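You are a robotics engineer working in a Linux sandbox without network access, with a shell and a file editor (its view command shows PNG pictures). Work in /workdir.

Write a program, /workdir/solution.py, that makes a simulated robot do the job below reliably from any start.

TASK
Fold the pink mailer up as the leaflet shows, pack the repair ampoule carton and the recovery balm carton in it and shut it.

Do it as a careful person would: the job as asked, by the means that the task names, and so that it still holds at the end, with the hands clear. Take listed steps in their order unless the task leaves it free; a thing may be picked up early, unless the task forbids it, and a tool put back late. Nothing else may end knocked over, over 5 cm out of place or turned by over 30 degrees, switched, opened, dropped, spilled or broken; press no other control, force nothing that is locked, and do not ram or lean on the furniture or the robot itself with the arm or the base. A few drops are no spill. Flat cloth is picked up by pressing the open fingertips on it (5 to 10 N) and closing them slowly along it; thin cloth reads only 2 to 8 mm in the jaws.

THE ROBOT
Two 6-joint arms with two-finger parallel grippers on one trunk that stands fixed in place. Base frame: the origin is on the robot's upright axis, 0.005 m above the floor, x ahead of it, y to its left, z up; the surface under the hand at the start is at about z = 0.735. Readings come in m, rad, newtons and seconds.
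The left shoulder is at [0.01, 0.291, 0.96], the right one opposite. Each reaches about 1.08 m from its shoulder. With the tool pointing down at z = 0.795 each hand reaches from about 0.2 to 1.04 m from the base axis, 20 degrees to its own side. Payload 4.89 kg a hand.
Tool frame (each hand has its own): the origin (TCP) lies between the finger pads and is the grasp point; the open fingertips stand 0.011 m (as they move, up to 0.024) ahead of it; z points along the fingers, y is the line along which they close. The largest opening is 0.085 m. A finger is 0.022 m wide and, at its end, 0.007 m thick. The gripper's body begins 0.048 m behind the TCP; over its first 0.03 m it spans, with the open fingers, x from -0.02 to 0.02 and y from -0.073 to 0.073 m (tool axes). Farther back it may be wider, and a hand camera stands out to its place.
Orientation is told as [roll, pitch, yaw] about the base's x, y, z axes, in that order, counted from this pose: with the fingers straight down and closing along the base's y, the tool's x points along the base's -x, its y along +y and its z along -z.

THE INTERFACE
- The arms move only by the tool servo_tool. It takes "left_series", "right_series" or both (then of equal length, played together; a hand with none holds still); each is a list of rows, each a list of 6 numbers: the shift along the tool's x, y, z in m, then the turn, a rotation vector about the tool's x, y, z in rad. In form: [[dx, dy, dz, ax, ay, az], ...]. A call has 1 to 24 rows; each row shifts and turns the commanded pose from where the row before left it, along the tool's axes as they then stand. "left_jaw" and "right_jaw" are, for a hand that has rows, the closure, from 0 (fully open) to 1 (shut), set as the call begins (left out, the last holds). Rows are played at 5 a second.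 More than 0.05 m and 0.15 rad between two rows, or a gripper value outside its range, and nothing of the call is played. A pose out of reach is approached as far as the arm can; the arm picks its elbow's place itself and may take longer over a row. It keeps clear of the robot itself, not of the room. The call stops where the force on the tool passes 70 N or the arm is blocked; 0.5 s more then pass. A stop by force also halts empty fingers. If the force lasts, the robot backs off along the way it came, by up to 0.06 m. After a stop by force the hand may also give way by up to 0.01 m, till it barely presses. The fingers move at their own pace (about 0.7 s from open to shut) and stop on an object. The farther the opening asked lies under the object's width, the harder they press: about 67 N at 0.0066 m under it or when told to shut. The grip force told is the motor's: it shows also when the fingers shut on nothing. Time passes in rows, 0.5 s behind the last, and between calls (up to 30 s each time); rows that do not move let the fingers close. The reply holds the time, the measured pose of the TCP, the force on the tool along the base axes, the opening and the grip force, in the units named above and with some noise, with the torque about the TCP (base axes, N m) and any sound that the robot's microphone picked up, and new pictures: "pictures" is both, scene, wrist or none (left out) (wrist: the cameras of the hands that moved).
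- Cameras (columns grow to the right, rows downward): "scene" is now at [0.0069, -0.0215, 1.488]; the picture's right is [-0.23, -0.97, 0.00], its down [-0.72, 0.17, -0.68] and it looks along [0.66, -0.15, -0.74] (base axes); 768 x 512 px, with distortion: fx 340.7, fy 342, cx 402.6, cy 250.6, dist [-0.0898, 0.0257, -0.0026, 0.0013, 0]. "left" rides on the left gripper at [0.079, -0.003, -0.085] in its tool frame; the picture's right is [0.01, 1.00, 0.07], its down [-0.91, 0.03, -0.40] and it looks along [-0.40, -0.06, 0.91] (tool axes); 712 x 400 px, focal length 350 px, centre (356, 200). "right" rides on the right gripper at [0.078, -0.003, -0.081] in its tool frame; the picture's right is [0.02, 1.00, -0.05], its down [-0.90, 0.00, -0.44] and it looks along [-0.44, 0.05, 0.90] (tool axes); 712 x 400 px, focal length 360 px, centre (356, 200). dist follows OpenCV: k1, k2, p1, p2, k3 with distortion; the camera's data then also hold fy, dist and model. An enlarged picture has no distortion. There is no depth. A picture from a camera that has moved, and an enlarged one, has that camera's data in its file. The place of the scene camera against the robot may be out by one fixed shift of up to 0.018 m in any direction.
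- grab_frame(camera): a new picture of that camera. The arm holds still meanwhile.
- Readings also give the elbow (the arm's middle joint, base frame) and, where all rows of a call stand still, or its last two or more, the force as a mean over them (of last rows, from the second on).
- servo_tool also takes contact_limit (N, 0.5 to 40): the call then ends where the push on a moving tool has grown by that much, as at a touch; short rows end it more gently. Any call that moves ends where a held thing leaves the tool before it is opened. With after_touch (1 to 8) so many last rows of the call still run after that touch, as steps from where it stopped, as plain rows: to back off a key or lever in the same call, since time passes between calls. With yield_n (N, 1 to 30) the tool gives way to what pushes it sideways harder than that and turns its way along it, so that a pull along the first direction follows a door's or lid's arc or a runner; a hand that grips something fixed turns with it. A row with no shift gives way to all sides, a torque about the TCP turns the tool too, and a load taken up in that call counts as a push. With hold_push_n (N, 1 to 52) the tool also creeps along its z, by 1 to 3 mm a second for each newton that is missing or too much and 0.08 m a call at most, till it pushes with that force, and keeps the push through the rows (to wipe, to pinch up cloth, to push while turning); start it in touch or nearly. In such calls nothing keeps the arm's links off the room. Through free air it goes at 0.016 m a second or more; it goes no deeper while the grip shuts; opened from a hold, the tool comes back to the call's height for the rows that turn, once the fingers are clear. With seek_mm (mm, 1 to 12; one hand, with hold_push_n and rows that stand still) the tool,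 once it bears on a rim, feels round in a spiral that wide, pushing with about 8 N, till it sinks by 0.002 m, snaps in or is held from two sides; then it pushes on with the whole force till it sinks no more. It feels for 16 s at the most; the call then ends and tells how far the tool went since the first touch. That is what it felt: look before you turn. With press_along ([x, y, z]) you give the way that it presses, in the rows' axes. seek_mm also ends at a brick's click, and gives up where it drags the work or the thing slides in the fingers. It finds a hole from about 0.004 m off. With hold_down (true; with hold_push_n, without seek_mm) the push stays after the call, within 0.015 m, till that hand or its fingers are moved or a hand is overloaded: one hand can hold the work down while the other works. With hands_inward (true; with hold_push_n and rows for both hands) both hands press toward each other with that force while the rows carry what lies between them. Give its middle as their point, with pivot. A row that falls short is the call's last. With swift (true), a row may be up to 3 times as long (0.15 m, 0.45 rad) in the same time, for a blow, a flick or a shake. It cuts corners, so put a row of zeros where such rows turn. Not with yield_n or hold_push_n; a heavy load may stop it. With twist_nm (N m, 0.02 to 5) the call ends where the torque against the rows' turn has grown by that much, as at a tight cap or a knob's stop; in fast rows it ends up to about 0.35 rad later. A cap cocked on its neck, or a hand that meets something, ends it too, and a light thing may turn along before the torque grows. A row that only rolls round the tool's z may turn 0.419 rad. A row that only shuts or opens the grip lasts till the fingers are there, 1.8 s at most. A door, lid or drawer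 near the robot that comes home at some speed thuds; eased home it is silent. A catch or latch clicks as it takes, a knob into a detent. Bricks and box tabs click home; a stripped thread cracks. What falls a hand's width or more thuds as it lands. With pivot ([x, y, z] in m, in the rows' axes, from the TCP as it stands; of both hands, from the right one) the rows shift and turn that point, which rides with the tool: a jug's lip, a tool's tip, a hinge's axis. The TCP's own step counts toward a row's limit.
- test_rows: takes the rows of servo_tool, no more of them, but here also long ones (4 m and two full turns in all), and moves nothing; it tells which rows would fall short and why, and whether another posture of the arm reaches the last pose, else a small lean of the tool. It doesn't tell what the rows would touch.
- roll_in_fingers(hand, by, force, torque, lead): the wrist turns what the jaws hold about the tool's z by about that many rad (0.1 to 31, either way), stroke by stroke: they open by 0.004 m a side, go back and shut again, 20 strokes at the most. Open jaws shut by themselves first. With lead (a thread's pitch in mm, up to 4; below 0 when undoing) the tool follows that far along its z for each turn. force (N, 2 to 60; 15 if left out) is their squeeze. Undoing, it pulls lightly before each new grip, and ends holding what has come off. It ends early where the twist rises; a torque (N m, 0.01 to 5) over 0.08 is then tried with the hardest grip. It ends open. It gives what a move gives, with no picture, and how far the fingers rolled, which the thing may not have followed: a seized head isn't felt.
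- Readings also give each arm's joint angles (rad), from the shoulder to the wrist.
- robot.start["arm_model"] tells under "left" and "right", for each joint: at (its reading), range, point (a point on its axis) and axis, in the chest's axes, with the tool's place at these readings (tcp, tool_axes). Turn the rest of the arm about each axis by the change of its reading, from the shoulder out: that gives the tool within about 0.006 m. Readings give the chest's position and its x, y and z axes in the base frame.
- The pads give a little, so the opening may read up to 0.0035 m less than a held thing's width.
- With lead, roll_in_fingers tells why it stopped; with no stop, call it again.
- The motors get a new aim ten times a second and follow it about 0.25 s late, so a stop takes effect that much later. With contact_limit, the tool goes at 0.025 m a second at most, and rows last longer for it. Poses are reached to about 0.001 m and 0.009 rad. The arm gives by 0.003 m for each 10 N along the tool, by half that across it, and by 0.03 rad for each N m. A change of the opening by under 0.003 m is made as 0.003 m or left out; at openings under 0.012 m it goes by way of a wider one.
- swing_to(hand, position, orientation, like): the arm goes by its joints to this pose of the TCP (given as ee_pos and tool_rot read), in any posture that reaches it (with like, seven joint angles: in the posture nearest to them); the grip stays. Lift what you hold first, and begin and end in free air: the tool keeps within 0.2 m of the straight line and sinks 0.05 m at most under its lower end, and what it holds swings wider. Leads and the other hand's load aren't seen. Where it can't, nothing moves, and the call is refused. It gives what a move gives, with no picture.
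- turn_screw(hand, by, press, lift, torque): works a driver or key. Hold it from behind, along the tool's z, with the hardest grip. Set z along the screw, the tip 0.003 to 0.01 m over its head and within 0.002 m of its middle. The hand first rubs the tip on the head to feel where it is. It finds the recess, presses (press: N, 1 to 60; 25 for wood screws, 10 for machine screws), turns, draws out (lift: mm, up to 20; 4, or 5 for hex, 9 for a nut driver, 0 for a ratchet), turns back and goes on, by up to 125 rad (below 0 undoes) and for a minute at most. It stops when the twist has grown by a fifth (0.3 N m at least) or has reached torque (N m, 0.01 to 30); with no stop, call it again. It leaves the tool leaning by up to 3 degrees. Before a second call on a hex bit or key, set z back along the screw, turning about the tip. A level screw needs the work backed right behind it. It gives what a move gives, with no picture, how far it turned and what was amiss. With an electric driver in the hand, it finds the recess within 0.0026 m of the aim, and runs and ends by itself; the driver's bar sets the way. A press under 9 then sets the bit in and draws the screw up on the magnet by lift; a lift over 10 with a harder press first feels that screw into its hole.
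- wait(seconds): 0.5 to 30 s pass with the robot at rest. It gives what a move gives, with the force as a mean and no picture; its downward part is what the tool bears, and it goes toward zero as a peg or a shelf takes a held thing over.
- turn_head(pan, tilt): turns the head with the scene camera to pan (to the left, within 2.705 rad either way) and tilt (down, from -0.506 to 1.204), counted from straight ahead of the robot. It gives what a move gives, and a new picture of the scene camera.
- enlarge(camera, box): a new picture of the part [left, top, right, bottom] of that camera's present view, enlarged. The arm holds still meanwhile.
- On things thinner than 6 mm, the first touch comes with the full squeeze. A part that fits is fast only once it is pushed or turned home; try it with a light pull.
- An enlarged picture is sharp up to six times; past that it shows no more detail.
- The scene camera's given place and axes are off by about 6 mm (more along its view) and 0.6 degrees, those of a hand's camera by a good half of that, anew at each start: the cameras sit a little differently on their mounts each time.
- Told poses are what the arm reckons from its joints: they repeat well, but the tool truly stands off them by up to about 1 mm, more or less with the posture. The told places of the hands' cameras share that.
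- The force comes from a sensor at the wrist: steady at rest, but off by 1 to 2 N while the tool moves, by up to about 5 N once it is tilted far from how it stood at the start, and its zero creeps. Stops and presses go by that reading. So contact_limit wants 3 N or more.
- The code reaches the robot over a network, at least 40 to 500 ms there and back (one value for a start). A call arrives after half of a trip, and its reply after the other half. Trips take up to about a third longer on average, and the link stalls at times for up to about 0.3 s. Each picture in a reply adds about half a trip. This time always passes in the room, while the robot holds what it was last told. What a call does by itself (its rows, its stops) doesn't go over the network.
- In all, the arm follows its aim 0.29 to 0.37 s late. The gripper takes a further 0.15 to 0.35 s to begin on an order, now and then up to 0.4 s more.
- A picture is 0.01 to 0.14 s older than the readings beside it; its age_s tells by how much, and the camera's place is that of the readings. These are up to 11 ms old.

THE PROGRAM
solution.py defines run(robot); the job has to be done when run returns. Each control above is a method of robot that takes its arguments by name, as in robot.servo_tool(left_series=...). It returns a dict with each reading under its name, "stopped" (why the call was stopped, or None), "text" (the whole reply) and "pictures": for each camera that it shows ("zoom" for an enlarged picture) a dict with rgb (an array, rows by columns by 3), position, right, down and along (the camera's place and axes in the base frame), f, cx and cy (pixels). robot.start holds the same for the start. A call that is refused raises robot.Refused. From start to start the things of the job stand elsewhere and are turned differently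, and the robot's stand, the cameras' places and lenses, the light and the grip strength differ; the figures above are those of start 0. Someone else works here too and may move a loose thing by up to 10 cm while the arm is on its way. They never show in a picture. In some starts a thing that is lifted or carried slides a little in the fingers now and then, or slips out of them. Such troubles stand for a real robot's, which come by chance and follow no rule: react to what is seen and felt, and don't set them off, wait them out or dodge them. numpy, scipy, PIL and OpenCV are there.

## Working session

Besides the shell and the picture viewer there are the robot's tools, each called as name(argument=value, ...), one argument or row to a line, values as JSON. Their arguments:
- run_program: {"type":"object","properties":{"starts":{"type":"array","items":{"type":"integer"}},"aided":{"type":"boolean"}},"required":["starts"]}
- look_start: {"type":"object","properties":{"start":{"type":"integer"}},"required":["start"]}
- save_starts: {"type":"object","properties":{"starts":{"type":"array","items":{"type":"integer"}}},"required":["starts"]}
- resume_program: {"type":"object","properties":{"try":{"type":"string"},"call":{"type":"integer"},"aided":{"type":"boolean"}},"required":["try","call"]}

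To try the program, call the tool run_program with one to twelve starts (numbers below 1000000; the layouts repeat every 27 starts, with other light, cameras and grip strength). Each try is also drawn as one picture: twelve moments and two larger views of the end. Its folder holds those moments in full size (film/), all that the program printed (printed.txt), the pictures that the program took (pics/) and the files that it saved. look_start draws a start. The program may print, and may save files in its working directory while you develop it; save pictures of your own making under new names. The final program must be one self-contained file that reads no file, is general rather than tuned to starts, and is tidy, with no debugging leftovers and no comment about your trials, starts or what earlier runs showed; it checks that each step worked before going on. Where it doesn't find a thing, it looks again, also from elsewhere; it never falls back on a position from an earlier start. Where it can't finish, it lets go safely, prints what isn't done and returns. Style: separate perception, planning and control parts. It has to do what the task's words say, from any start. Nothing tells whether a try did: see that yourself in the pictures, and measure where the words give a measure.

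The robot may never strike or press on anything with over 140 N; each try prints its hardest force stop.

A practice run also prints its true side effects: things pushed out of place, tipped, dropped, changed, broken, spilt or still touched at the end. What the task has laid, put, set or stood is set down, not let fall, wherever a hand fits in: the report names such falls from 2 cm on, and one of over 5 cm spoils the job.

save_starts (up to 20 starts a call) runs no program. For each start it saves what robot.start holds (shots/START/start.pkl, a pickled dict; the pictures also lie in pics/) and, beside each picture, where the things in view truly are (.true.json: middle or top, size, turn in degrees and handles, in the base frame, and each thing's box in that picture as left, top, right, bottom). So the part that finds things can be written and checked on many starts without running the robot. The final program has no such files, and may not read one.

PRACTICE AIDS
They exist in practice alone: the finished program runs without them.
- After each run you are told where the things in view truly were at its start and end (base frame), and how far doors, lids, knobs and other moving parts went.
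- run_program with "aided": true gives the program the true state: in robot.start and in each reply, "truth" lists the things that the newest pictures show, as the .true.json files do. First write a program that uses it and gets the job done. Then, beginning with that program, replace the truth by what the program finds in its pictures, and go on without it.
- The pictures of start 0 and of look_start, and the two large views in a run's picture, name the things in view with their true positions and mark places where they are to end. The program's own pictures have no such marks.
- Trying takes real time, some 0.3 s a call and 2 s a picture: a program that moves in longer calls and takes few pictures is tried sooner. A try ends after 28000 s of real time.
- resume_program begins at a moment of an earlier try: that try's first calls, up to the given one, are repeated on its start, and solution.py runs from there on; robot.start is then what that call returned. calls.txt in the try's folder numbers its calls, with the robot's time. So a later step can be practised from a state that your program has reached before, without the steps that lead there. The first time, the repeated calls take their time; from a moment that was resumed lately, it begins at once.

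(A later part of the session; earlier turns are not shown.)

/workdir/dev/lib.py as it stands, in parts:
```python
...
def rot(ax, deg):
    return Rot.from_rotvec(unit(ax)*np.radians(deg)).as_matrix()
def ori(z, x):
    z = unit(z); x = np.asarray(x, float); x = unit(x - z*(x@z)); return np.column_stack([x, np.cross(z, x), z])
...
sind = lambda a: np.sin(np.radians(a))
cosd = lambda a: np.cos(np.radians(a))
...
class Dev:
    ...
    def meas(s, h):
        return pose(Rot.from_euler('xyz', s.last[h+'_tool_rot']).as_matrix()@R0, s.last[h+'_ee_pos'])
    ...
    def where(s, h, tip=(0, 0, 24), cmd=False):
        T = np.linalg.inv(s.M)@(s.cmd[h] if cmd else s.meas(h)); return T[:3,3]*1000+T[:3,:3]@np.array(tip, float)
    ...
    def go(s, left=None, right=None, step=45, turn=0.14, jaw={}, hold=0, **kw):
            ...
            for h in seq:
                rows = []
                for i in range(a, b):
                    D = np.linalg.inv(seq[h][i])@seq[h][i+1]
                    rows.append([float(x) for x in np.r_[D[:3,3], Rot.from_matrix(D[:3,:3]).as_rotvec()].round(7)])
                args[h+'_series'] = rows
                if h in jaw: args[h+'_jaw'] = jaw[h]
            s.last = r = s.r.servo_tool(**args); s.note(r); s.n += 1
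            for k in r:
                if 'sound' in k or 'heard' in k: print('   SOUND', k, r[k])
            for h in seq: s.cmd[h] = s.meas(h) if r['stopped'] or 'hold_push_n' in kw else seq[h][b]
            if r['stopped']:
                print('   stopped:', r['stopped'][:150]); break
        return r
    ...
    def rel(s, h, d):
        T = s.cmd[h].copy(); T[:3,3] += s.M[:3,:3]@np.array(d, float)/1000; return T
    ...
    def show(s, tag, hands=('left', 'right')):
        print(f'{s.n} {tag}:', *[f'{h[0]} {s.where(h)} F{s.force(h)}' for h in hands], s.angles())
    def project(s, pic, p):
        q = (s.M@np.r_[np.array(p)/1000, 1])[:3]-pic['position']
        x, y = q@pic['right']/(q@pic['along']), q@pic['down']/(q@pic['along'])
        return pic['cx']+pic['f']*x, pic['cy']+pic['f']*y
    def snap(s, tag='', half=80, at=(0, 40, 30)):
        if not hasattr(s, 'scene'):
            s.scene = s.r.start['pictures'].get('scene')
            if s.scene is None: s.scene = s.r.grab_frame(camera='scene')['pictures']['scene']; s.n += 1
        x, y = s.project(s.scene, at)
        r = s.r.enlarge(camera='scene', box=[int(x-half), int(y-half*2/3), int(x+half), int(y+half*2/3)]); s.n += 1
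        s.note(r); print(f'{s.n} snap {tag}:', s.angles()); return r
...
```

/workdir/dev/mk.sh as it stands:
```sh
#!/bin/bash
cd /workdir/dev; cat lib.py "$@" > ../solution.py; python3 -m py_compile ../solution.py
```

View /workdir/pics/m.png

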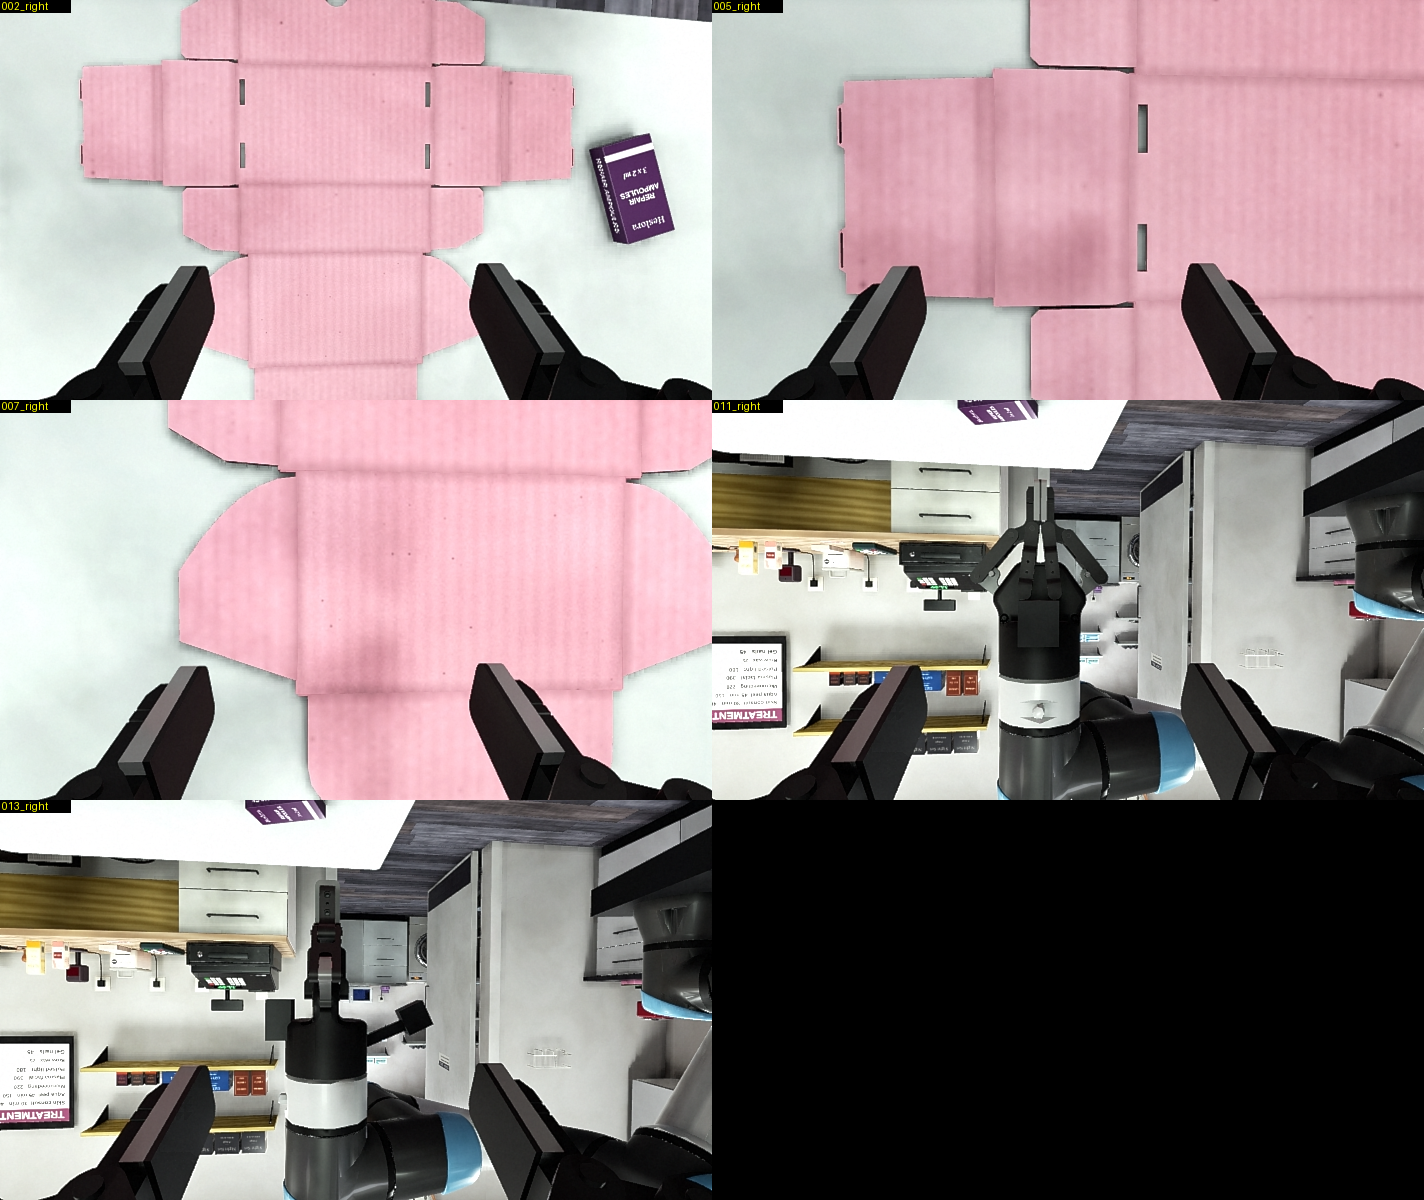

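```bash
cd /workdir; cat > dev/rect.py <<'EOF'
import numpy as np, json, cv2
M=np.array([[-0.16439898730535715, 0.9863939238321437, 0.0, 0.665], [-0.9863939238321437, -0.16439898730535715, 0.0, -0.172], [0.0, 0.0, 1.0, 0.735], [0.0, 0.0, 0.0, 1.0]])
def rect(f,o,a,b,ra,rb,s,grid=10):
    c=json.load(open(f+'.json')); im=cv2.imread(f+'.png')
    A,B=np.meshgrid(np.arange(ra[0],ra[1],1/s),np.arange(rb[1],rb[0],-1/s))
    P=(np.array(o)+A[...,None]*np.array(a)+B[...,None]*np.array(b))/1000@M[:3,:3].T+M[:3,3]-c['position']
    z=P@c['along']; x=c['cx']+c['f']*(P@c['right'])/z-.5; y=c['cy']+c['f']*(P@c['down'])/z-.5
    out=cv2.remap(im,x.astype('f'),y.astype('f'),cv2.INTER_CUBIC); ov=out.copy()
    for t in range(ra[0],ra[1],grid):
        X=int((t-ra[0])*s); cv2.line(ov,(X,0),(X,9999),(255,0,0),1)
        if t%20==0: cv2.putText(out,str(t),(X,12),0,.4,(0,0,255)); cv2.putText(ov,str(t),(X,12),0,.4,(0,0,255))
    for t in range(rb[0],rb[1],grid):
        Y=int((rb[1]-t)*s); cv2.line(ov,(0,Y),(9999,Y),(255,0,0),1)
        if t%20==0: cv2.putText(out,str(t),(0,Y),0,.4,(0,0,255)); cv2.putText(ov,str(t),(0,Y),0,.4,(0,0,255))
    return cv2.addWeighted(out,.75,ov,.25,0)
if __name__=='__main__':
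    d='runs/003_start0/pics/'
    a=rect(d+'005_right',(0,0,2),(1,0,0),(0,1,0),(60,240),(-90,90),4)
    b=rect(d+'007_right',(0,0,2),(1,0,0),(0,1,0),(40,160),(90,270),4)
    e=rect(d+'002_right',(0,0,2),(1,0,0),(0,1,0),(-20,160),(-130,50),4)
    g=rect(d+'011_right',(-130,0,150),(0,1,0),(0,0,1),(-80,80),(-10,170),4)
    h=rect(d+'013_right',(-130,0,150),(0,-1,0),(0,0,1),(-70,110),(-10,170),4)
    g=(255*(g/255.)**.6).astype('u1');h=(255*(h/255.)**.6).astype('u1')
    top=np.hstack([a,b]); bot=np.hstack([g,h]); top=np.pad(top,((0,0),(0,bot.shape[1]-top.shape[1]),(0,0)))
    cv2.imwrite('pics/m.png',np.vstack([top,bot]))
EOF
python3 dev/rect.py
```

```text
(no output)
```

View /workdir/pics/m.png

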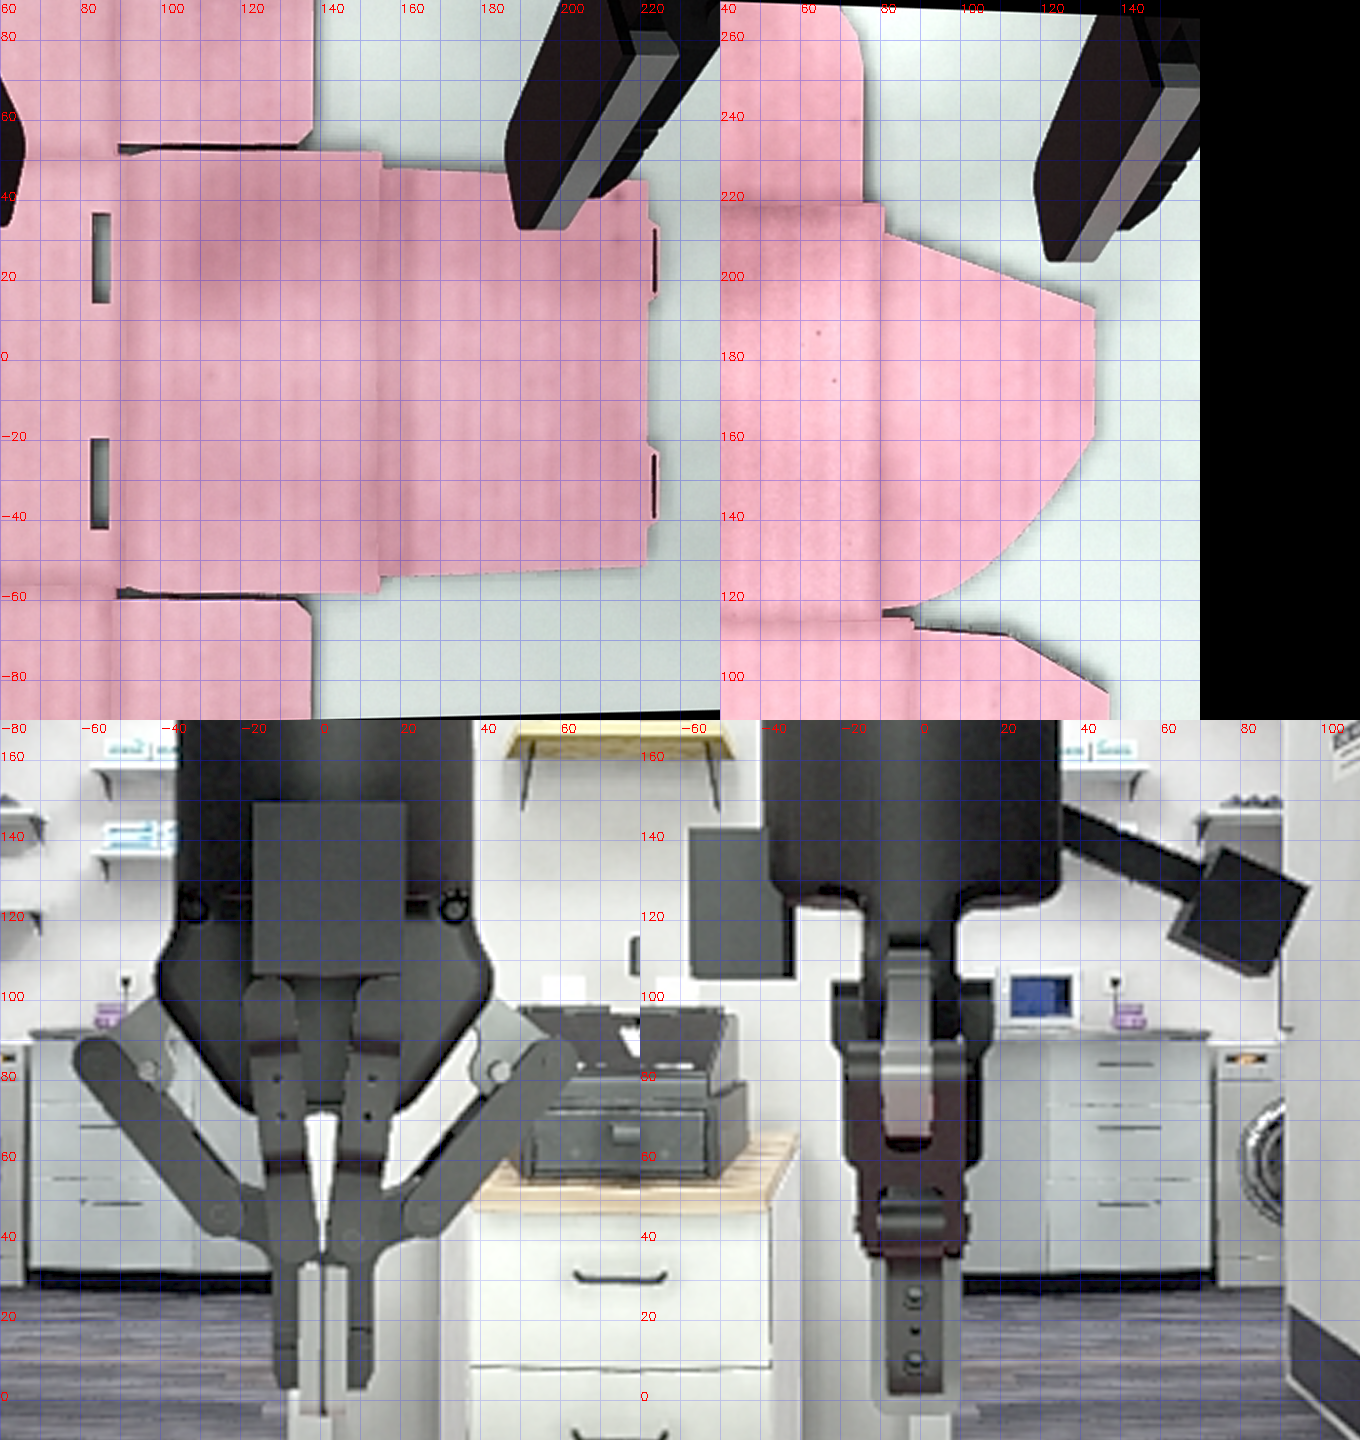

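```bash
cd /workdir/dev; python3 - <<'EOF'
s=open('lib.py').read()
s=s.replace("""            for h in seq: s.cmd[h] = s.meas(h) if r['stopped'] or 'hold_push_n' in kw else seq[h][b]
""","""            odd = [l for l in r['text'].split('\\n') if not l.startswith(('time_s','left_','right_','chest','head pan','stopped')) and 'joints allow' not in l]
            if odd: print('   !', ' | '.join(odd)[:260])
            for h in seq: s.cmd[h] = s.meas(h) if r['stopped'] or 'hold_push_n' in kw or (any('reach' in l for l in odd) and np.linalg.norm((s.meas(h)-seq[h][b])[:3,3]) > .0015) else seq[h][b]
""").replace("""            for k in r:
                if 'sound' in k or 'heard' in k: print('   SOUND', k, r[k])
""","").replace("r['stopped'][:150]","r['stopped'][:90]")
s+='''
M0 = np.array([[-0.16439898730535715, 0.9863939238321437, 0.0, 0.6652], [-0.9863939238321437, -0.16439898730535715, 0.0, -0.172], [0.0, 0.0, 1.0, 0.7338], [0.0, 0.0, 0.0, 1.0]])
DOWN = ori(-Z, -V)
'''
open('lib.py','w').write(s)
EOF
cat > e2.py <<'EOF'
def run(robot):
    d = Dev(robot, M0)
    RL = rot(V,-40)@DOWN
    tl = (0,6.5,24)
    d.go(left=d.P((-50,30,60),RL,tl), right=d.P((40,-125,60),DOWN,(-11,0,24)), jaw={'left':1,'right':1})
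    d.go(left=d.P((-50,30,8),RL,tl), right=d.P((40,-122,.7),DOWN,(-11,0,24)), step=15); d.show('pre')
    d.go(left=d.P((-50,30,-3),RL,tl), step=1, contact_limit=4); d.show('touch'); print(d.where('left',tl))
    d.go(left=d.rel('left',(0,0,-2)),hold=2); d.show('press')
    t=(-11,0,24)
    for v in (-119,-118,-117,-116.5):
        d.go(right=d.P((40,v,.7),DOWN,t),hold=2); d.show(f'v{v}')
    def arc(a,r=62.5): return d.P((40,-54-r*cosd(a),.7+r*sind(a)),DOWN,t)
    for a in (5,10,20,30,45):
        d.go(right=[arc(a-2.5),arc(a)],hold=2); d.show(f'a{a}')
    d.snap()
    d.go(right=d.P((40,-130,35),DOWN,t),step=5); d.show('released')
    d.snap()
EOF
./mk.sh e2.py
```

```text
(no output)
```

run_program(
  starts=[0],
  aided=true,
)

```text
start 0: the program ran to its end; ended at 23 s after 16 calls; force stops 0; side effects: care box is still touched; picture: runs/004_start0/film.png
truly, at the start (base frame, m): pink mailer middle [0.665, -0.172, 0.736], turned -99.0 degrees; repair ampoule carton middle [0.768, 0.091, 0.744], turned -83.0 degrees; pink mailer inside top [0.669, -0.173, 0.738], turned -99.0 degrees; recovery balm carton middle [0.621, -0.568, 0.744], turned -71.0 degrees; pink mailer left front ear middle [0.601, -0.049, 0.736], turned to -0.0 degrees (shut 90.0, open 0.0); pink mailer left inner wall middle [0.697, 0.017, 0.736], turned to 0.0 degrees (shut 90.0, open 0.0); pink mailer left wall top middle [0.691, -0.017, 0.736], turned to 0.0 degrees (shut 90.0, open 0.0); pink mailer left outer wall middle [0.685, -0.051, 0.736], turned to -0.0 degrees (shut 90.0, open 0.0); pink mailer right inner wall middle [0.634, -0.361, 0.736], turned to 0.0 degrees (shut 90.0, open 0.0); pink mailer right wall top middle [0.639, -0.328, 0.736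], turned to 0.0 degrees (shut 90.0, open 0.0); pink mailer front wall middle [0.581, -0.158, 0.736], turned to 0.0 degrees (shut 90.0, open 0.0); pink mailer right outer wall middle [0.645, -0.293, 0.736], turned to -0.0 degrees (shut 90.0, open 0.0); pink mailer right front ear middle [0.564, -0.268, 0.736], turned to -0.0 degrees (shut 90.0, open 0.0); pink mailer left back ear middle [0.767, -0.076, 0.736], turned to 0.0 degrees (shut 90.0, open 0.0); pink mailer right back ear middle [0.73, -0.296, 0.736], turned to 0.0 degrees (shut 90.0, open 0.0); pink mailer right lid wing middle [0.816, -0.301, 0.736], turned to 0.0 degrees (shut 90.0, open 0.0)
truly, at the end (base frame, m): pink mailer middle [0.666, -0.173, 0.736], turned -99.0 degrees; repair ampoule carton middle [0.768, 0.091, 0.744], turned -83.0 degrees; pink mailer inside top [0.67, -0.173, 0.738], turned -99.0 degrees; recovery balm carton middle [0.621, -0.568, 0.744], turned -71.0 degrees; pink mailer left outer wall middle [0.686, -0.052, 0.736], turned to 0.0 degrees (shut 90.0, open 0.0); pink mailer left back ear middle [0.767, -0.076, 0.736], turned to 0.0 degrees (shut 90.0, open 0.0); pink mailer back wall middle [0.751, -0.186, 0.736], turned to -0.0 degrees (shut 90.0, open 0.0); pink mailer front wall middle [0.582, -0.159, 0.736], turned to 0.4 degrees (shut 90.0, open 0.0); pink mailer left wall top middle [0.691, -0.017, 0.736], turned to -0.0 degrees (shut 90.0, open 0.0); pink mailer right front ear middle [0.565, -0.269, 0.736], turned to 0.0 degrees (shut 90.0, open 0.0); pink mailer left front ear middle [0.601, -0.049, 0.736], turned to 0.0 degrees (shut 90.0, open 0.0); pink mailer left inner wall middle [0.697, 0.016, 0.736], turned to -0.0 degrees (shut 90.0, open 0.0); pink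 mailer left lid wing middle [0.85, -0.098, 0.736], turned to 0.0 degrees (shut 90.0, open 0.0); pink mailer lid middle [0.833, -0.2, 0.736], turned to 0.0 degrees (shut 90.0, open 0.0); pink mailer right outer wall middle [0.647, -0.294, 0.736], turned to 0.0 degrees (shut 90.0, open 0.0); pink mailer right back ear middle [0.731, -0.296, 0.736], turned to 0.0 degrees (shut 90.0, open 0.0)
truly, parts that move: pink mailer left front ear turns from 90 (shut) to 0 (open) degrees: -0 at the start, -0 to -0 on the way, 0 at the end; pink mailer left inner wall turns from 90 (shut) to 0 (open) degrees: 0 at the start, 0 to 0 on the way, -0 at the end; pink mailer left wall top turns from 90 (shut) to 0 (open) degrees: 0 at the start, 0 to 0 on the way, -0 at the end; pink mailer left outer wall turns from 90 (shut) to 0 (open) degrees: -0 at the start, -0 to -0 on the way, 0 at the end; pink mailer right inner wall turns from 90 (shut) to 0 (open) degrees: 0 at the start, 0 to 0 on the way, 0 at the end; pink mailer right wall top turns from 90 (shut) to 0 (open) degrees: 0 at the start, 0 to 0 on the way, -0 at the end; pink mailer front wall turns from 90 (shut) to 0 (open) degrees: 0 at the start, 0 to 0.4 on the way, 0.4 at the end; pink mailer right outer wall turns from 90 (shut) to 0 (open) degrees: -0 at the start, -0 to -0 on the way, 0 at the end
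2 pre: l [-45.6  29.8  11.6] F[0.7 1.3 2.1] r [  39.6 -132.8    0.6] F[-0.1 -0.1  0.2]  @[ 0.  -0.2  2.2] -99.0 0
   stopped: stopped in row 10 (left hand): the force on the tool changed by as much as was asked; the 
3 touch: l [-45.6  29.9   6.2] F[1.2 1.1 3. ] r [  39.8 -132.7    0.8] F[-0.1 -0.2  0.4]  @[ 1.  -0.   2.2] -99.0 0
[-50.6  29.9   2.1]
4 press: l [-45.6  29.9   6. ] F[ 1.2 -0.   5.9] r [  39.8 -132.8    0.9] F[ 0.2 -0.2  0.4]  @[ 1.  -0.   2.2] -99.0 0
5 v-119: l [-45.6  29.9   6. ] F[1.1 0.3 5.5] r [  40.  -129.7    0.7] F[-0.  -0.5  0.3]  @[ 1.  -0.   2.2] -99.0 0
6 v-118: l [-45.6  29.9   6. ] F[1.  0.1 5.8] r [  39.8 -128.7    0.8] F[ 0.  -0.3  0.1]  @[ 1.  -0.   2.2] -99.0 0
7 v-117: l [-45.6  29.9   6. ] F[1.2 0.3 6.1] r [  39.9 -127.9    1. ] F[ 0.1 -0.9  0.6]  @[0.9 1.  2.2] -99.0 0
8 v-116.5: l [-45.7  30.2   6. ] F[0.8 0.8 5.5] r [  40.2 -127.4    0.9] F[ 0.7 -1.5  0.3]  @[0.9 1.  2.2] -99.0 0
9 a5: l [-45.7  30.2   6. ] F[0.9 1.  5.5] r [  40.  -127.3    6.3] F[ 0.1 -0.1 -0.2]  @[0.9 1.  2.2] -99.0 0
10 a10: l [-45.7  30.2   6. ] F[0.9 1.  5.7] r [  40.1 -126.6   11.1] F[ 0.2 -0.2 -0.4]  @[0.9 1.  2.2] -99.0 0
11 a20: l [-45.7  30.2   6. ] F[1.  1.  5.7] r [  40.2 -123.6   22.3] F[ 0.4 -0.2 -0.6]  @[0.9 1.  2.2] -99.0 0
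12 a30: l [-45.7  30.2   6. ] F[0.7 0.9 5.6] r [  40. -119.   32.] F[0.1 0.3 0. ]  @[0.9 1.  2.2] -99.0 0
13 a45: l [-45.7  30.2   6. ] F[1.  0.9 5.6] r [  40.1 -108.9   44.8] F[0.1 0.  0.3]  @[0.9 1.  2.2] -99.0 0
14 snap :  @[0.9 1.  2.2] -99.0 0
15 released: l [-45.7  30.2   6. ] F[1.1 1.2 5.4] r [  39.8 -140.    35.2] F[-0.   0.2  0.6]  @[0.9 1.  2.2] -99.0 0
16 snap :  @[0.9 1.  2.2] -99.0 0
```

```bash
cd /workdir/dev; cat > e2.py <<'EOF'
def run(robot):
    d = Dev(robot, M0)
    RL = rot(V,-40)@ori(-Z,U)
    tl = (-11,0,24)
    d.go(left=d.P((-50,30,60),RL,tl), right=d.P((40,-125,60),DOWN,(-11,0,24)), jaw={'left':1,'right':1})
    tl = (11*np.sign(-RL[2,0]),0,24); print(tl)
    d.go(left=d.P((-50,30,8),RL,tl), right=d.P((40,-122,.7),DOWN,(-11,0,24)), step=15); d.show('pre')
    d.go(left=d.P((-50,30,-3),RL,tl), step=1, contact_limit=4); d.show('touch'); print(d.where('left',tl))
    for i in range(3):
        d.go(left=d.rel('left',(0,0,-2)),hold=2); d.show('press',['left'])
    t=(-11,0,24)
    for v in (-117,-116,-115):
        d.go(right=d.P((40,v,.7),DOWN,t),hold=2); d.show(f'v{v}')
    def arc(a,r=61): return d.P((40,-54-r*cosd(a),.7+r*sind(a)),DOWN,t)
    for a in (2,5,10,20,30,45):
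        d.go(right=[arc(a-1),arc(a)],hold=2,step=3); d.show(f'a{a}',['right'])
    d.snap()
    d.go(right=d.P((40,-130,35),DOWN,t),step=5); d.show('released')
EOF
./mk.sh e2.py
```

```text
(no output)
```

run_program(
  starts=[0],
  aided=true,
)

```text
start 0: the program ran to its end; ended at 28 s after 17 calls; force stops 0; side effects: care box is still touched; picture: runs/005_start0/film.png
truly, at the start (base frame, m): pink mailer middle [0.665, -0.172, 0.736], turned -99.0 degrees; repair ampoule carton middle [0.768, 0.091, 0.744], turned -83.0 degrees; pink mailer inside top [0.669, -0.173, 0.738], turned -99.0 degrees; recovery balm carton middle [0.621, -0.568, 0.744], turned -71.0 degrees; pink mailer left front ear middle [0.601, -0.049, 0.736], turned to -0.0 degrees (shut 90.0, open 0.0); pink mailer left inner wall middle [0.697, 0.017, 0.736], turned to 0.0 degrees (shut 90.0, open 0.0); pink mailer left wall top middle [0.691, -0.017, 0.736], turned to 0.0 degrees (shut 90.0, open 0.0); pink mailer left outer wall middle [0.685, -0.051, 0.736], turned to -0.0 degrees (shut 90.0, open 0.0); pink mailer right inner wall middle [0.634, -0.361, 0.736], turned to 0.0 degrees (shut 90.0, open 0.0); pink mailer right wall top middle [0.639, -0.328, 0.736], turned to 0.0 degrees (shut 90.0, open 0.0); pink mailer front wall middle [0.581, -0.158, 0.736], turned to 0.0 degrees (shut 90.0, open 0.0); pink mailer right outer wall middle [0.645, -0.293, 0.736], turned to -0.0 degrees (shut 90.0, open 0.0); pink mailer right front ear middle [0.564, -0.268, 0.736], turned to -0.0 degrees (shut 90.0, open 0.0); pink mailer left back ear middle [0.767, -0.076, 0.736], turned to 0.0 degrees (shut 90.0, open 0.0); pink mailer right back ear middle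 [0.73, -0.296, 0.736], turned to 0.0 degrees (shut 90.0, open 0.0); pink mailer right lid wing middle [0.816, -0.301, 0.736], turned to 0.0 degrees (shut 90.0, open 0.0)
truly, at the end (base frame, m): pink mailer middle [0.667, -0.173, 0.736], turned -99.0 degrees; repair ampoule carton middle [0.768, 0.091, 0.744], turned -83.0 degrees; pink mailer inside top [0.671, -0.174, 0.738], turned -99.0 degrees; recovery balm carton middle [0.621, -0.568, 0.744], turned -71.0 degrees; pink mailer left outer wall middle [0.686, -0.052, 0.736], turned to 0.0 degrees (shut 90.0, open 0.0); pink mailer left back ear middle [0.767, -0.076, 0.736], turned to 0.0 degrees (shut 90.0, open 0.0); pink mailer back wall middle [0.752, -0.186, 0.736], turned to 0.0 degrees (shut 90.0, open 0.0); pink mailer front wall middle [0.583, -0.161, 0.737], turned to 1.3 degrees (shut 90.0, open 0.0); pink mailer left wall top middle [0.691, -0.018, 0.736], turned to -0.0 degrees (shut 90.0, open 0.0); pink mailer right front ear middle [0.568, -0.271, 0.737], turned to 0.0 degrees (shut 90.0, open 0.0); pink mailer left front ear middle [0.601, -0.051, 0.737], turned to 0.0 degrees (shut 90.0, open 0.0); pink mailer left inner wall middle [0.696, 0.016, 0.736], turned to -0.0 degrees (shut 90.0, open 0.0); pink mailer left lid wing middle [0.85, -0.097, 0.736], turned to 0.0 degrees (shut 90.0, open 0.0); pink mailer lid middle [0.835, -0.199, 0.736], turned to -0.0 degrees (shut 90.0, open 0.0); pink mailer right outer wall middle [0.649, -0.294, 0.736], turned to -0.0 degrees (shut 90.0, open 0.0); pink mailer right back ear middle [0.734, -0.296, 0.736], turned to 0.0 degrees (shut 90.0, open 0.0)
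truly, parts that move: pink mailer left front ear turns from 90 (shut) to 0 (open) degrees: -0 at the start, -0 to -0 on the way, 0 at the end; pink mailer left inner wall turns from 90 (shut) to 0 (open) degrees: 0 at the start, 0 to 0 on the way, -0 at the end; pink mailer left wall top turns from 90 (shut) to 0 (open) degrees: 0 at the start, 0 to 0 on the way, -0 at the end; pink mailer left outer wall turns from 90 (shut) to 0 (open) degrees: -0 at the start, -0 to -0 on the way, 0 at the end; pink mailer right inner wall turns from 90 (shut) to 0 (open) degrees: 0 at the start, 0 to 0 on the way, 0 at the end; pink mailer right wall top turns from 90 (shut) to 0 (open) degrees: 0 at the start, 0 to 0 on the way, 0 at the end; pink mailer front wall turns from 90 (shut) to 0 (open) degrees: 0 at the start, 0 to 1.5 on the way, 1.3 at the end; pink mailer right outer wall turns from 90 (shut) to 0 (open) degrees: -0 at the start, -0 to -0 on the way, -0 at the end
(np.float64(-11.0), 0, 24)
2 pre: l [-42.5  30.   14.6] F[1.  1.4 1.8] r [  40.  -132.6    1.2] F[ 0.  -0.2  0.4]  @[ 0.  -0.2  2.2] -99.0 0
   stopped: stopped in row 9 (left hand): the force on the tool changed by as much as was asked; the c
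3 touch: l [-41.7  30.3  10.5] F[0.8 1.5 2.4] r [  40.  -132.5    1.2] F[-0.  -0.4  0.4]  @[ 1.  -0.   2.2] -99.0 0
[-50.1  30.3   3.4]
4 press: l [-41.6  30.3  10.4] F[0.8 0.2 5.7]  @[ 1.  -0.   2.2] -99.0 0
5 press: l [-41.7  30.3  10.2] F[ 0.5 -0.6  9.5]  @[ 1.  -0.   2.2] -99.0 0
6 press: l [-41.6  30.3  10.2] F[ 0.3 -1.9 13.5]  @[ 1.  -0.   2.2] -99.0 0
7 v-117: l [-41.6  30.3  10.2] F[ 0.3 -1.9 13.6] r [  40.2 -128.1    1.4] F[-0.  -0.4 -0.3]  @[ 1.  -0.   2.2] -99.0 0
8 v-116: l [-41.7  30.7  10.2] F[ 0.3 -0.9 13.6] r [  40.3 -127.6    1.6] F[ 0.3 -1.4 -0.1]  @[0.9 1.  2.2] -99.0 0
9 v-115: l [-42.   31.   10.2] F[ 0.5  0.8 12.8] r [  40.  -126.5    0.8] F[ 1.2 -2.7  0.2]  @[0.7 1.9 2.2] -99.0 0
10 a2: r [  40.1 -126.     3.1] F[ 0.2 -2.5 -0.2] FW=2 @[0.7 1.9 2.2] -99.0 0
11 a5: r [  40.  -125.1    6.4] F[ 0.  -0.2 -0.4] FW=1 @[0.7 1.9 2.2] -99.0 0
12 a10: r [  40.2 -124.6   11.7] F[-0.2  0.2 -0.4] FW=1 @[0.7 1.9 2.2] -99.0 0
13 a20: r [  40.2 -121.9   22.6] F[ 0.6  0.3 -0.1] FW=1 @[0.7 1.9 2.2] -99.0 0
14 a30: r [  39.9 -117.1   31.8] F[-0.3 -0.  -0.1] FW=1 @[0.7 1.9 2.2] -99.0 0
15 a45: r [  39.4 -107.8   44.7] F[-0.1 -0.2  0.2] FW=1 @[0.7 1.9 2.2] -99.0 0
16 snap : FW=1 @[0.7 1.9 2.2] -99.0 0
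17 released: l [-42.   31.3  10.2] F[ 0.5  1.4 12.5] r [  40.4 -140.4   35.8] F[-0.1  0.1  0.3] FW=1 @[0.7 1.9 2.2] -99.0 0
```

```bash
cd /workdir/dev; cat > e2.py <<'EOF'
def run(robot):
    d = Dev(robot, M0)
    RL = rot(U,-15)@rot(V,-40)@ori(-Z,U)
    tl = (-11,0,24); t=(-11,0,24)
    d.go(left=d.P((20,40,60),RL,tl), right=d.P((25,-125,60),DOWN,t), jaw={'left':1,'right':1})
    d.go(left=d.P((20,40,8),RL,tl), right=d.P((25,-122,.2),DOWN,t), step=15); d.show('pre')
    d.go(left=d.P((20,40,-3),RL,tl), step=1, contact_limit=4); d.show('touch'); print(d.where('left',tl))
    d.go(left=d.rel('left',(0,0,-8)),hold=2,step=2); d.show('press',['left'])
    for v in (-114,-110):
        d.go(right=d.P((25,v,.2),DOWN,t),hold=2,step=2); d.show(f'v{v}')
    def arc(a,r=56): return d.P((25,-54-r*cosd(a),.2+r*sind(a)),DOWN,t)
    for a in (2,5,10,20,30,45):
        d.go(right=[arc(a-1),arc(a)],hold=2,step=3); d.show(f'a{a}',['right'])
    d.snap()
    d.go(right=d.P((25,-130,35),DOWN,t),step=5); d.show('released')
EOF
./mk.sh e2.py
```

```text
(no output)
```

run_program(
  starts=[0],
  aided=true,
)

```text
start 0: the program ran to its end; ended at 26 s after 14 calls; force stops 0; side effects: care box is still touched; picture: runs/006_start0/film.png
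truly, at the start (base frame, m): pink mailer middle [0.665, -0.172, 0.736], turned -99.0 degrees; repair ampoule carton middle [0.768, 0.091, 0.744], turned -83.0 degrees; pink mailer inside top [0.669, -0.173, 0.738], turned -99.0 degrees; recovery balm carton middle [0.621, -0.568, 0.744], turned -71.0 degrees; pink mailer left front ear middle [0.601, -0.049, 0.736], turned to -0.0 degrees (shut 90.0, open 0.0); pink mailer left inner wall middle [0.697, 0.017, 0.736], turned to 0.0 degrees (shut 90.0, open 0.0); pink mailer left wall top middle [0.691, -0.017, 0.736], turned to 0.0 degrees (shut 90.0, open 0.0); pink mailer left outer wall middle [0.685, -0.051, 0.736], turned to -0.0 degrees (shut 90.0, open 0.0); pink mailer right inner wall middle [0.634, -0.361, 0.736], turned to 0.0 degrees (shut 90.0, open 0.0); pink mailer right wall top middle [0.639, -0.328, 0.736], turned to 0.0 degrees (shut 90.0, open 0.0); pink mailer front wall middle [0.581, -0.158, 0.736], turned to 0.0 degrees (shut 90.0, open 0.0); pink mailer right outer wall middle [0.645, -0.293, 0.736], turned to -0.0 degrees (shut 90.0, open 0.0); pink mailer right front ear middle [0.564, -0.268, 0.736], turned to -0.0 degrees (shut 90.0, open 0.0); pink mailer left back ear middle [0.767, -0.076, 0.736], turned to 0.0 degrees (shut 90.0, open 0.0); pink mailer right back ear middle [0.73, -0.296, 0.736], turned to 0.0 degrees (shut 90.0, open 0.0); pink mailer right lid wing middle [0.816, -0.301, 0.736], turned to 0.0 degrees (shut 90.0, open 0.0)
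truly, at the end (base frame, m): pink mailer middle [0.671, -0.173, 0.736], turned -99.0 degrees; repair ampoule carton middle [0.768, 0.091, 0.744], turned -83.0 degrees; pink mailer inside top [0.675, -0.174, 0.738], turned -99.0 degrees; recovery balm carton middle [0.621, -0.568, 0.744], turned -71.0 degrees; pink mailer back wall middle [0.756, -0.187, 0.736], turned to -0.0 degrees (shut 90.0, open 0.0); pink mailer front wall middle [0.587, -0.159, 0.739], turned to 4.5 degrees (shut 90.0, open 0.0); pink mailer right back ear middle [0.736, -0.296, 0.736], turned to 0.0 degrees (shut 90.0, open 0.0); pink mailer right front ear middle [0.57, -0.269, 0.739], turned to -0.0 degrees (shut 90.0, open 0.0); pink mailer right outer wall middle [0.651, -0.294, 0.737], turned to 0.6 degrees (shut 90.0, open 0.0); pink mailer lid middle [0.839, -0.201, 0.736], turned to 0.0 degrees (shut 90.0, open 0.0); pink mailer left back ear middle [0.772, -0.077, 0.736], turned to 0.0 degrees (shut 90.0, open 0.0); pink mailer left outer wall middle [0.691, -0.052, 0.736], turned to 0.5 degrees (shut 90.0, open 0.0); pink mailer right wall top middle [0.646, -0.328, 0.737], turned to -0.0 degrees (shut 90.0, open 0.0); pink mailer right lid wing middle [0.822, -0.302, 0.736], turned to 0.0 degrees (shut 90.0, open 0.0); pink mailer left front ear middle [0.607, -0.049, 0.739], turned to -0.0 degrees (shut 90.0, open 0.0); pink mailer left lid wing middle [0.855, -0.099, 0.736], turned to 0.0 degrees (shut 90.0, open 0.0)
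truly, parts that move: pink mailer left front ear turns from 90 (shut) to 0 (open) degrees: -0 at the start, -0 to -0 on the way, -0 at the end; pink mailer left inner wall turns from 90 (shut) to 0 (open) degrees: 0 at the start, 0 to 0 on the way, 0 at the end; pink mailer left wall top turns from 90 (shut) to 0 (open) degrees: 0 at the start, 0 to 0 on the way, 0 at the end; pink mailer left outer wall turns from 90 (shut) to 0 (open) degrees: -0 at the start, -0 to 0.7 on the way, 0.5 at the end; pink mailer right inner wall turns from 90 (shut) to 0 (open) degrees: 0 at the start, 0 to 0 on the way, 0 at the end; pink mailer right wall top turns from 90 (shut) to 0 (open) degrees: 0 at the start, 0 to 0 on the way, -0 at the end; pink mailer front wall turns from 90 (shut) to 0 (open) degrees: 0 at the start, 0 to 13.8 on the way, 4.5 at the end; pink mailer right outer wall turns from 90 (shut) to 0 (open) degrees: -0 at the start, -0 to 0.8 on the way, 0.6 at the end
2 pre: l [28.2 41.6 15. ] F[1.5 1.9 1.2] r [  24.9 -132.6    0.7] F[ 0.  -0.1  0.4]  @[ 0.  -0.2  2.2] -99.0 0
   stopped: stopped in row 8 (left hand): the force on the tool changed by as much as was asked; the c
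3 touch: l [28.4 41.7 11. ] F[1.9 1.6 2.5] r [  25.  -132.5    0.5] F[-0.1 -0.1  0.1]  @[ 0.  -0.2  2.2] -99.0 0
[20.  39.9  4.2]
4 press: l [28.2 41.9 10. ] F[ 0.8 -2.5 14.9]  @[ 0.  -0.2  2.2] -99.0 0
5 v-114: l [27.9 43.1 10.2] F[ 1.1  2.2 14. ] r [  25.4 -126.4    0.4] F[ 0.3 -5.   0.8]  @[-0.3  1.8  2.2] -99.0 0
6 v-110: l [27.2 44.6 10.2] F[ 0.1  5.1 14.5] r [  25.1 -122.9    0.3] F[-0.1 -7.9  0.3]  @[0.  5.9 2.2] -99.0 0
7 a2: r [  25.  -122.8    2.1] F[-0.  -5.9 -0.4] FW=2 @[0.  5.9 2.2] -99.0 0
8 a5: r [  25.1 -122.6    4.9] F[-0.5 -5.1 -0.8] FW=4 @[0.  5.9 2.2] -99.0 0
9 a10: r [  25.2 -122.1    8.7] F[ 0.1 -7.3 -1.1] FW=6 @[0.  5.9 3.2] -99.0 1
10 a20: r [  25.3 -120.8   17.9] F[-0.2 -9.2 -1. ] BW=3 FW=9 @[0.  5.9 5.2] -99.0 3
11 a30: r [  25.3 -118.    27.5] F[ -0.1 -12.4  -0.2] BW=4 FW=14 LOW=1 ROW=1 @[-0.1  6.9  6.2] -99.0 4
12 a45: r [  24.9 -104.8   40.3] F[ 0.   0.  -0.7] FW=4 ROW=1 @[0.  5.9 2.2] -99.0 0
13 snap : FW=4 ROW=1 @[0.  5.9 2.2] -99.0 0
14 released: l [27.2 45.2 10.2] F[-0.1  5.9 14.5] r [  25.2 -141.    35.9] F[-0.2  0.5  0. ] FW=4 ROW=1 @[0.  5.9 2.2] -99.0 0
```

```bash
cd /workdir/dev; cat > e2.py <<'EOF'
def run(robot):
    d = Dev(robot, M0)
    RL = rot(U,-15)@rot(V,-45)@ori(-Z,U)
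    tl = (-11,0,24); t=(-11,0,24)
    d.go(left=d.P((0,10,60),RL,tl), right=d.P((22,-125,60),DOWN,t), jaw={'left':1,'right':1})
    d.go(left=d.P((0,10,8),RL,tl), right=d.P((22,-122,.2),DOWN,t), step=15)
    d.go(left=d.P((0,10,-6),RL,tl), step=2); d.show('touch')
    d.go(right=d.P((22,-112,.2),DOWN,t),hold=2,step=2); d.show(f'v')
    def arc(a,r=58): return d.P((22,-54-r*cosd(a),.2+r*sind(a)),DOWN,t)
    for a in (5,10,20,30,45):
        d.go(right=[arc(a-1),arc(a)],hold=2,step=3); d.show(f'a{a}',['right'])
    d.go(right=d.P((22,-94,30),DOWN,t),step=3); d.show('down',['right'])
    for v in (-125,-70,-110,-56,-100,-42,-90):
        d.go(right=d.P((22,v,30),DOWN,t),step=5,hold=3); d.show(f'v{v}',['right'])
    d.go(right=[d.P((22,-60,40),DOWN,t),d.P((22,-25,35),DOWN,t)],step=5,hold=3); d.show('over',['right'])
    d.go(right=d.P((22,-80,45),DOWN,t),step=5,hold=3); d.show('rel',['right'])
    d.go(right=[d.P((22,-25,35),DOWN,t),d.P((22,-10,20),DOWN,t)],step=5,hold=3); d.show('over',['right'])
    d.go(right=[d.P((22,-30,60),DOWN,t),d.P((22,-80,60),DOWN,t)],step=5,hold=3); d.show('rel',['right'])
    d.go(right=d.cmd['right'],hold=23); d.show('wait',['right'])
    d.snap()
EOF
./mk.sh e2.py
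```

```text
(no output)
```

run_program(
  starts=[0],
  aided=true,
)

```text
start 0: the program ran to its end; ended at 67 s after 23 calls; force stops 0; side effects: care box is still touched; picture: runs/007_start0/film.png
truly, at the start (base frame, m): pink mailer middle [0.665, -0.172, 0.736], turned -99.0 degrees; repair ampoule carton middle [0.768, 0.091, 0.744], turned -83.0 degrees; pink mailer inside top [0.669, -0.173, 0.738], turned -99.0 degrees; recovery balm carton middle [0.621, -0.568, 0.744], turned -71.0 degrees; pink mailer left front ear middle [0.601, -0.049, 0.736], turned to -0.0 degrees (shut 90.0, open 0.0); pink mailer left inner wall middle [0.697, 0.017, 0.736], turned to 0.0 degrees (shut 90.0, open 0.0); pink mailer left wall top middle [0.691, -0.017, 0.736], turned to 0.0 degrees (shut 90.0, open 0.0); pink mailer left outer wall middle [0.685, -0.051, 0.736], turned to -0.0 degrees (shut 90.0, open 0.0); pink mailer right inner wall middle [0.634, -0.361, 0.736], turned to 0.0 degrees (shut 90.0, open 0.0); pink mailer right wall top middle [0.639, -0.328, 0.736], turned to 0.0 degrees (shut 90.0, open 0.0); pink mailer front wall middle [0.581, -0.158, 0.736], turned to 0.0 degrees (shut 90.0, open 0.0); pink mailer right outer wall middle [0.645, -0.293, 0.736], turned to -0.0 degrees (shut 90.0, open 0.0); pink mailer right front ear middle [0.564, -0.268, 0.736], turned to -0.0 degrees (shut 90.0, open 0.0); pink mailer left back ear middle [0.767, -0.076, 0.736], turned to 0.0 degrees (shut 90.0, open 0.0); pink mailer right back ear middle [0.73, -0.296, 0.736], turned to 0.0 degrees (shut 90.0, open 0.0); pink mailer right lid wing middle [0.816, -0.301, 0.736], turned to 0.0 degrees (shut 90.0, open 0.0)
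truly, at the end (base frame, m): pink mailer middle [0.669, -0.173, 0.736], turned -99.0 degrees; repair ampoule carton middle [0.768, 0.091, 0.744], turned -83.0 degrees; pink mailer inside top [0.673, -0.173, 0.738], turned -99.0 degrees; recovery balm carton middle [0.621, -0.568, 0.744], turned -71.0 degrees; pink mailer back wall middle [0.754, -0.186, 0.736], turned to 0.0 degrees (shut 90.0, open 0.0); pink mailer front wall middle [0.585, -0.159, 0.736], turned to 0.1 degrees (shut 90.0, open 0.0); pink mailer left outer wall middle [0.689, -0.052, 0.736], turned to 0.0 degrees (shut 90.0, open 0.0); pink mailer right front ear middle [0.568, -0.269, 0.736], turned to 0.0 degrees (shut 90.0, open 0.0); pink mailer left back ear middle [0.77, -0.076, 0.736], turned to 0.0 degrees (shut 90.0, open 0.0); pink mailer right outer wall middle [0.65, -0.294, 0.736], turned to 0.0 degrees (shut 90.0, open 0.0); pink mailer right back ear middle [0.734, -0.296, 0.736], turned to 0.0 degrees (shut 90.0, open 0.0); pink mailer left front ear middle [0.604, -0.049, 0.736], turned to 0.0 degrees (shut 90.0, open 0.0); pink mailer left wall top middle [0.694, -0.017, 0.736], turned to -0.0 degrees (shut 90.0, open 0.0); pink mailer lid middle [0.836, -0.2, 0.736], turned to -0.0 degrees (shut 90.0, open 0.0); pink mailer right wall top middle [0.644, -0.328, 0.736], turned to -0.0 degrees (shut 90.0, open 0.0); pink mailer left inner wall middle [0.7, 0.017, 0.736], turned to -0.0 degrees (shut 90.0, open 0.0)
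truly, parts that move: pink mailer left front ear turns from 90 (shut) to 0 (open) degrees: -0 at the start, -0 to -0 on the way, 0 at the end; pink mailer left inner wall turns from 90 (shut) to 0 (open) degrees: 0 at the start, 0 to 0 on the way, -0 at the end; pink mailer left wall top turns from 90 (shut) to 0 (open) degrees: 0 at the start, 0 to 0 on the way, -0 at the end; pink mailer left outer wall turns from 90 (shut) to 0 (open) degrees: -0 at the start, -0 to -0 on the way, 0 at the end; pink mailer right inner wall turns from 90 (shut) to 0 (open) degrees: 0 at the start, 0 to 0 on the way, -0 at the end; pink mailer right wall top turns from 90 (shut) to 0 (open) degrees: 0 at the start, 0 to 0 on the way, -0 at the end; pink mailer front wall turns from 90 (shut) to 0 (open) degrees: 0 at the start, 0 to 7.5 on the way, 0.1 at the end; pink mailer right outer wall turns from 90 (shut) to 0 (open) degrees: -0 at the start, -0 to -0 on the way, 0 at the end
3 touch: l [ 7.2 11.5 10.7] F[ 0.6 -4.8 22.1] r [  21.8 -132.4    1.1] F[ 0.  -0.1  0.1]  @[ 0.  -0.2  2.2] -99.0 0
4 v: l [ 6.3 14.3 10.7] F[-0.4  2.8 20. ] r [  21.8 -124.3    1. ] F[ 0.1 -6.8  0.5]  @[-0.6  3.7  2.2] -99.0 0
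5 a5: r [  21.7 -124.2    5. ] F[ 0.1 -4.8 -1.4] FW=4 @[-0.6  3.7  2.2] -99.0 0
6 a10: r [  22.  -123.3    9.4] F[ 0.5 -6.6 -1.9] FW=8 @[-0.6  3.7  2.2] -99.0 0
7 a20: r [  22.  -118.9   20.7] F[ 0.1 -0.3  0.2]  @[-0.6  3.7  2.2] -99.0 0
8 a30: r [  22.  -114.6   29.8] F[ 0.3 -0.  -0.2]  @[-0.6  3.7  2.2] -99.0 0
9 a45: r [  21.8 -106.    41.9] F[ 0.  -0.1 -0.4]  @[-0.6  3.7  2.2] -99.0 0
10 down: r [  21.7 -104.4   31.1] F[ 0.  -0.1  0.2]  @[0.4 3.9 2.2] -99.0 0
11 v-125: r [  21.5 -135.2   31.4] F[-0.   0.3  0.2]  @[0.4 3.9 2.2] -99.0 0
12 v-70: r [ 22.3 -80.1  31.1] F[ 0.5 -0.1 -0.2]  @[0.4 3.9 2.2] -99.0 0
13 v-110: r [  21.9 -120.2   30.7] F[ 0.3  0.2 -0.2]  @[0.4 3.9 2.2] -99.0 0
14 v-56: r [ 21.7 -66.8  30.7] F[-0.1 -0.3  0.2]  @[0.4 3.9 2.2] -99.0 0
15 v-100: r [  22.  -110.6   30.8] F[0.5 0.4 0. ]  @[0.4 3.9 2.2] -99.0 0
16 v-42: r [ 22.2 -52.6  30.7] F[ 0.2 -0.1 -0.1]  @[0.4 3.9 2.2] -99.0 0
17 v-90: r [  21.8 -100.6   30.8] F[ 0.3  0.2 -0.1]  @[0.4 3.9 2.2] -99.0 0
18 over: r [ 22.4 -35.1  36.2] F[-0.2 -0.2 -0.2]  @[0.4 3.9 2.2] -99.0 0
19 rel: r [ 21.9 -90.7  45.5] F[-0.2  0.4  0.1]  @[0.4 3.9 2.2] -99.0 0
20 over: r [ 22.3 -20.3  21.1] F[-0.3 -0.2  0.4]  @[0.4 3.9 2.2] -99.0 0
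21 rel: r [ 21.6 -90.5  60.6] F[ 0.   0.4 -0.1]  @[0.4 3.9 2.2] -99.0 0
22 wait: r [ 21.6 -90.5  60.6] F[0.1 0.3 0. ]  @[0.4 3.9 2.2] -99.0 0
23 snap :  @[0.4 3.9 2.2] -99.0 0
```

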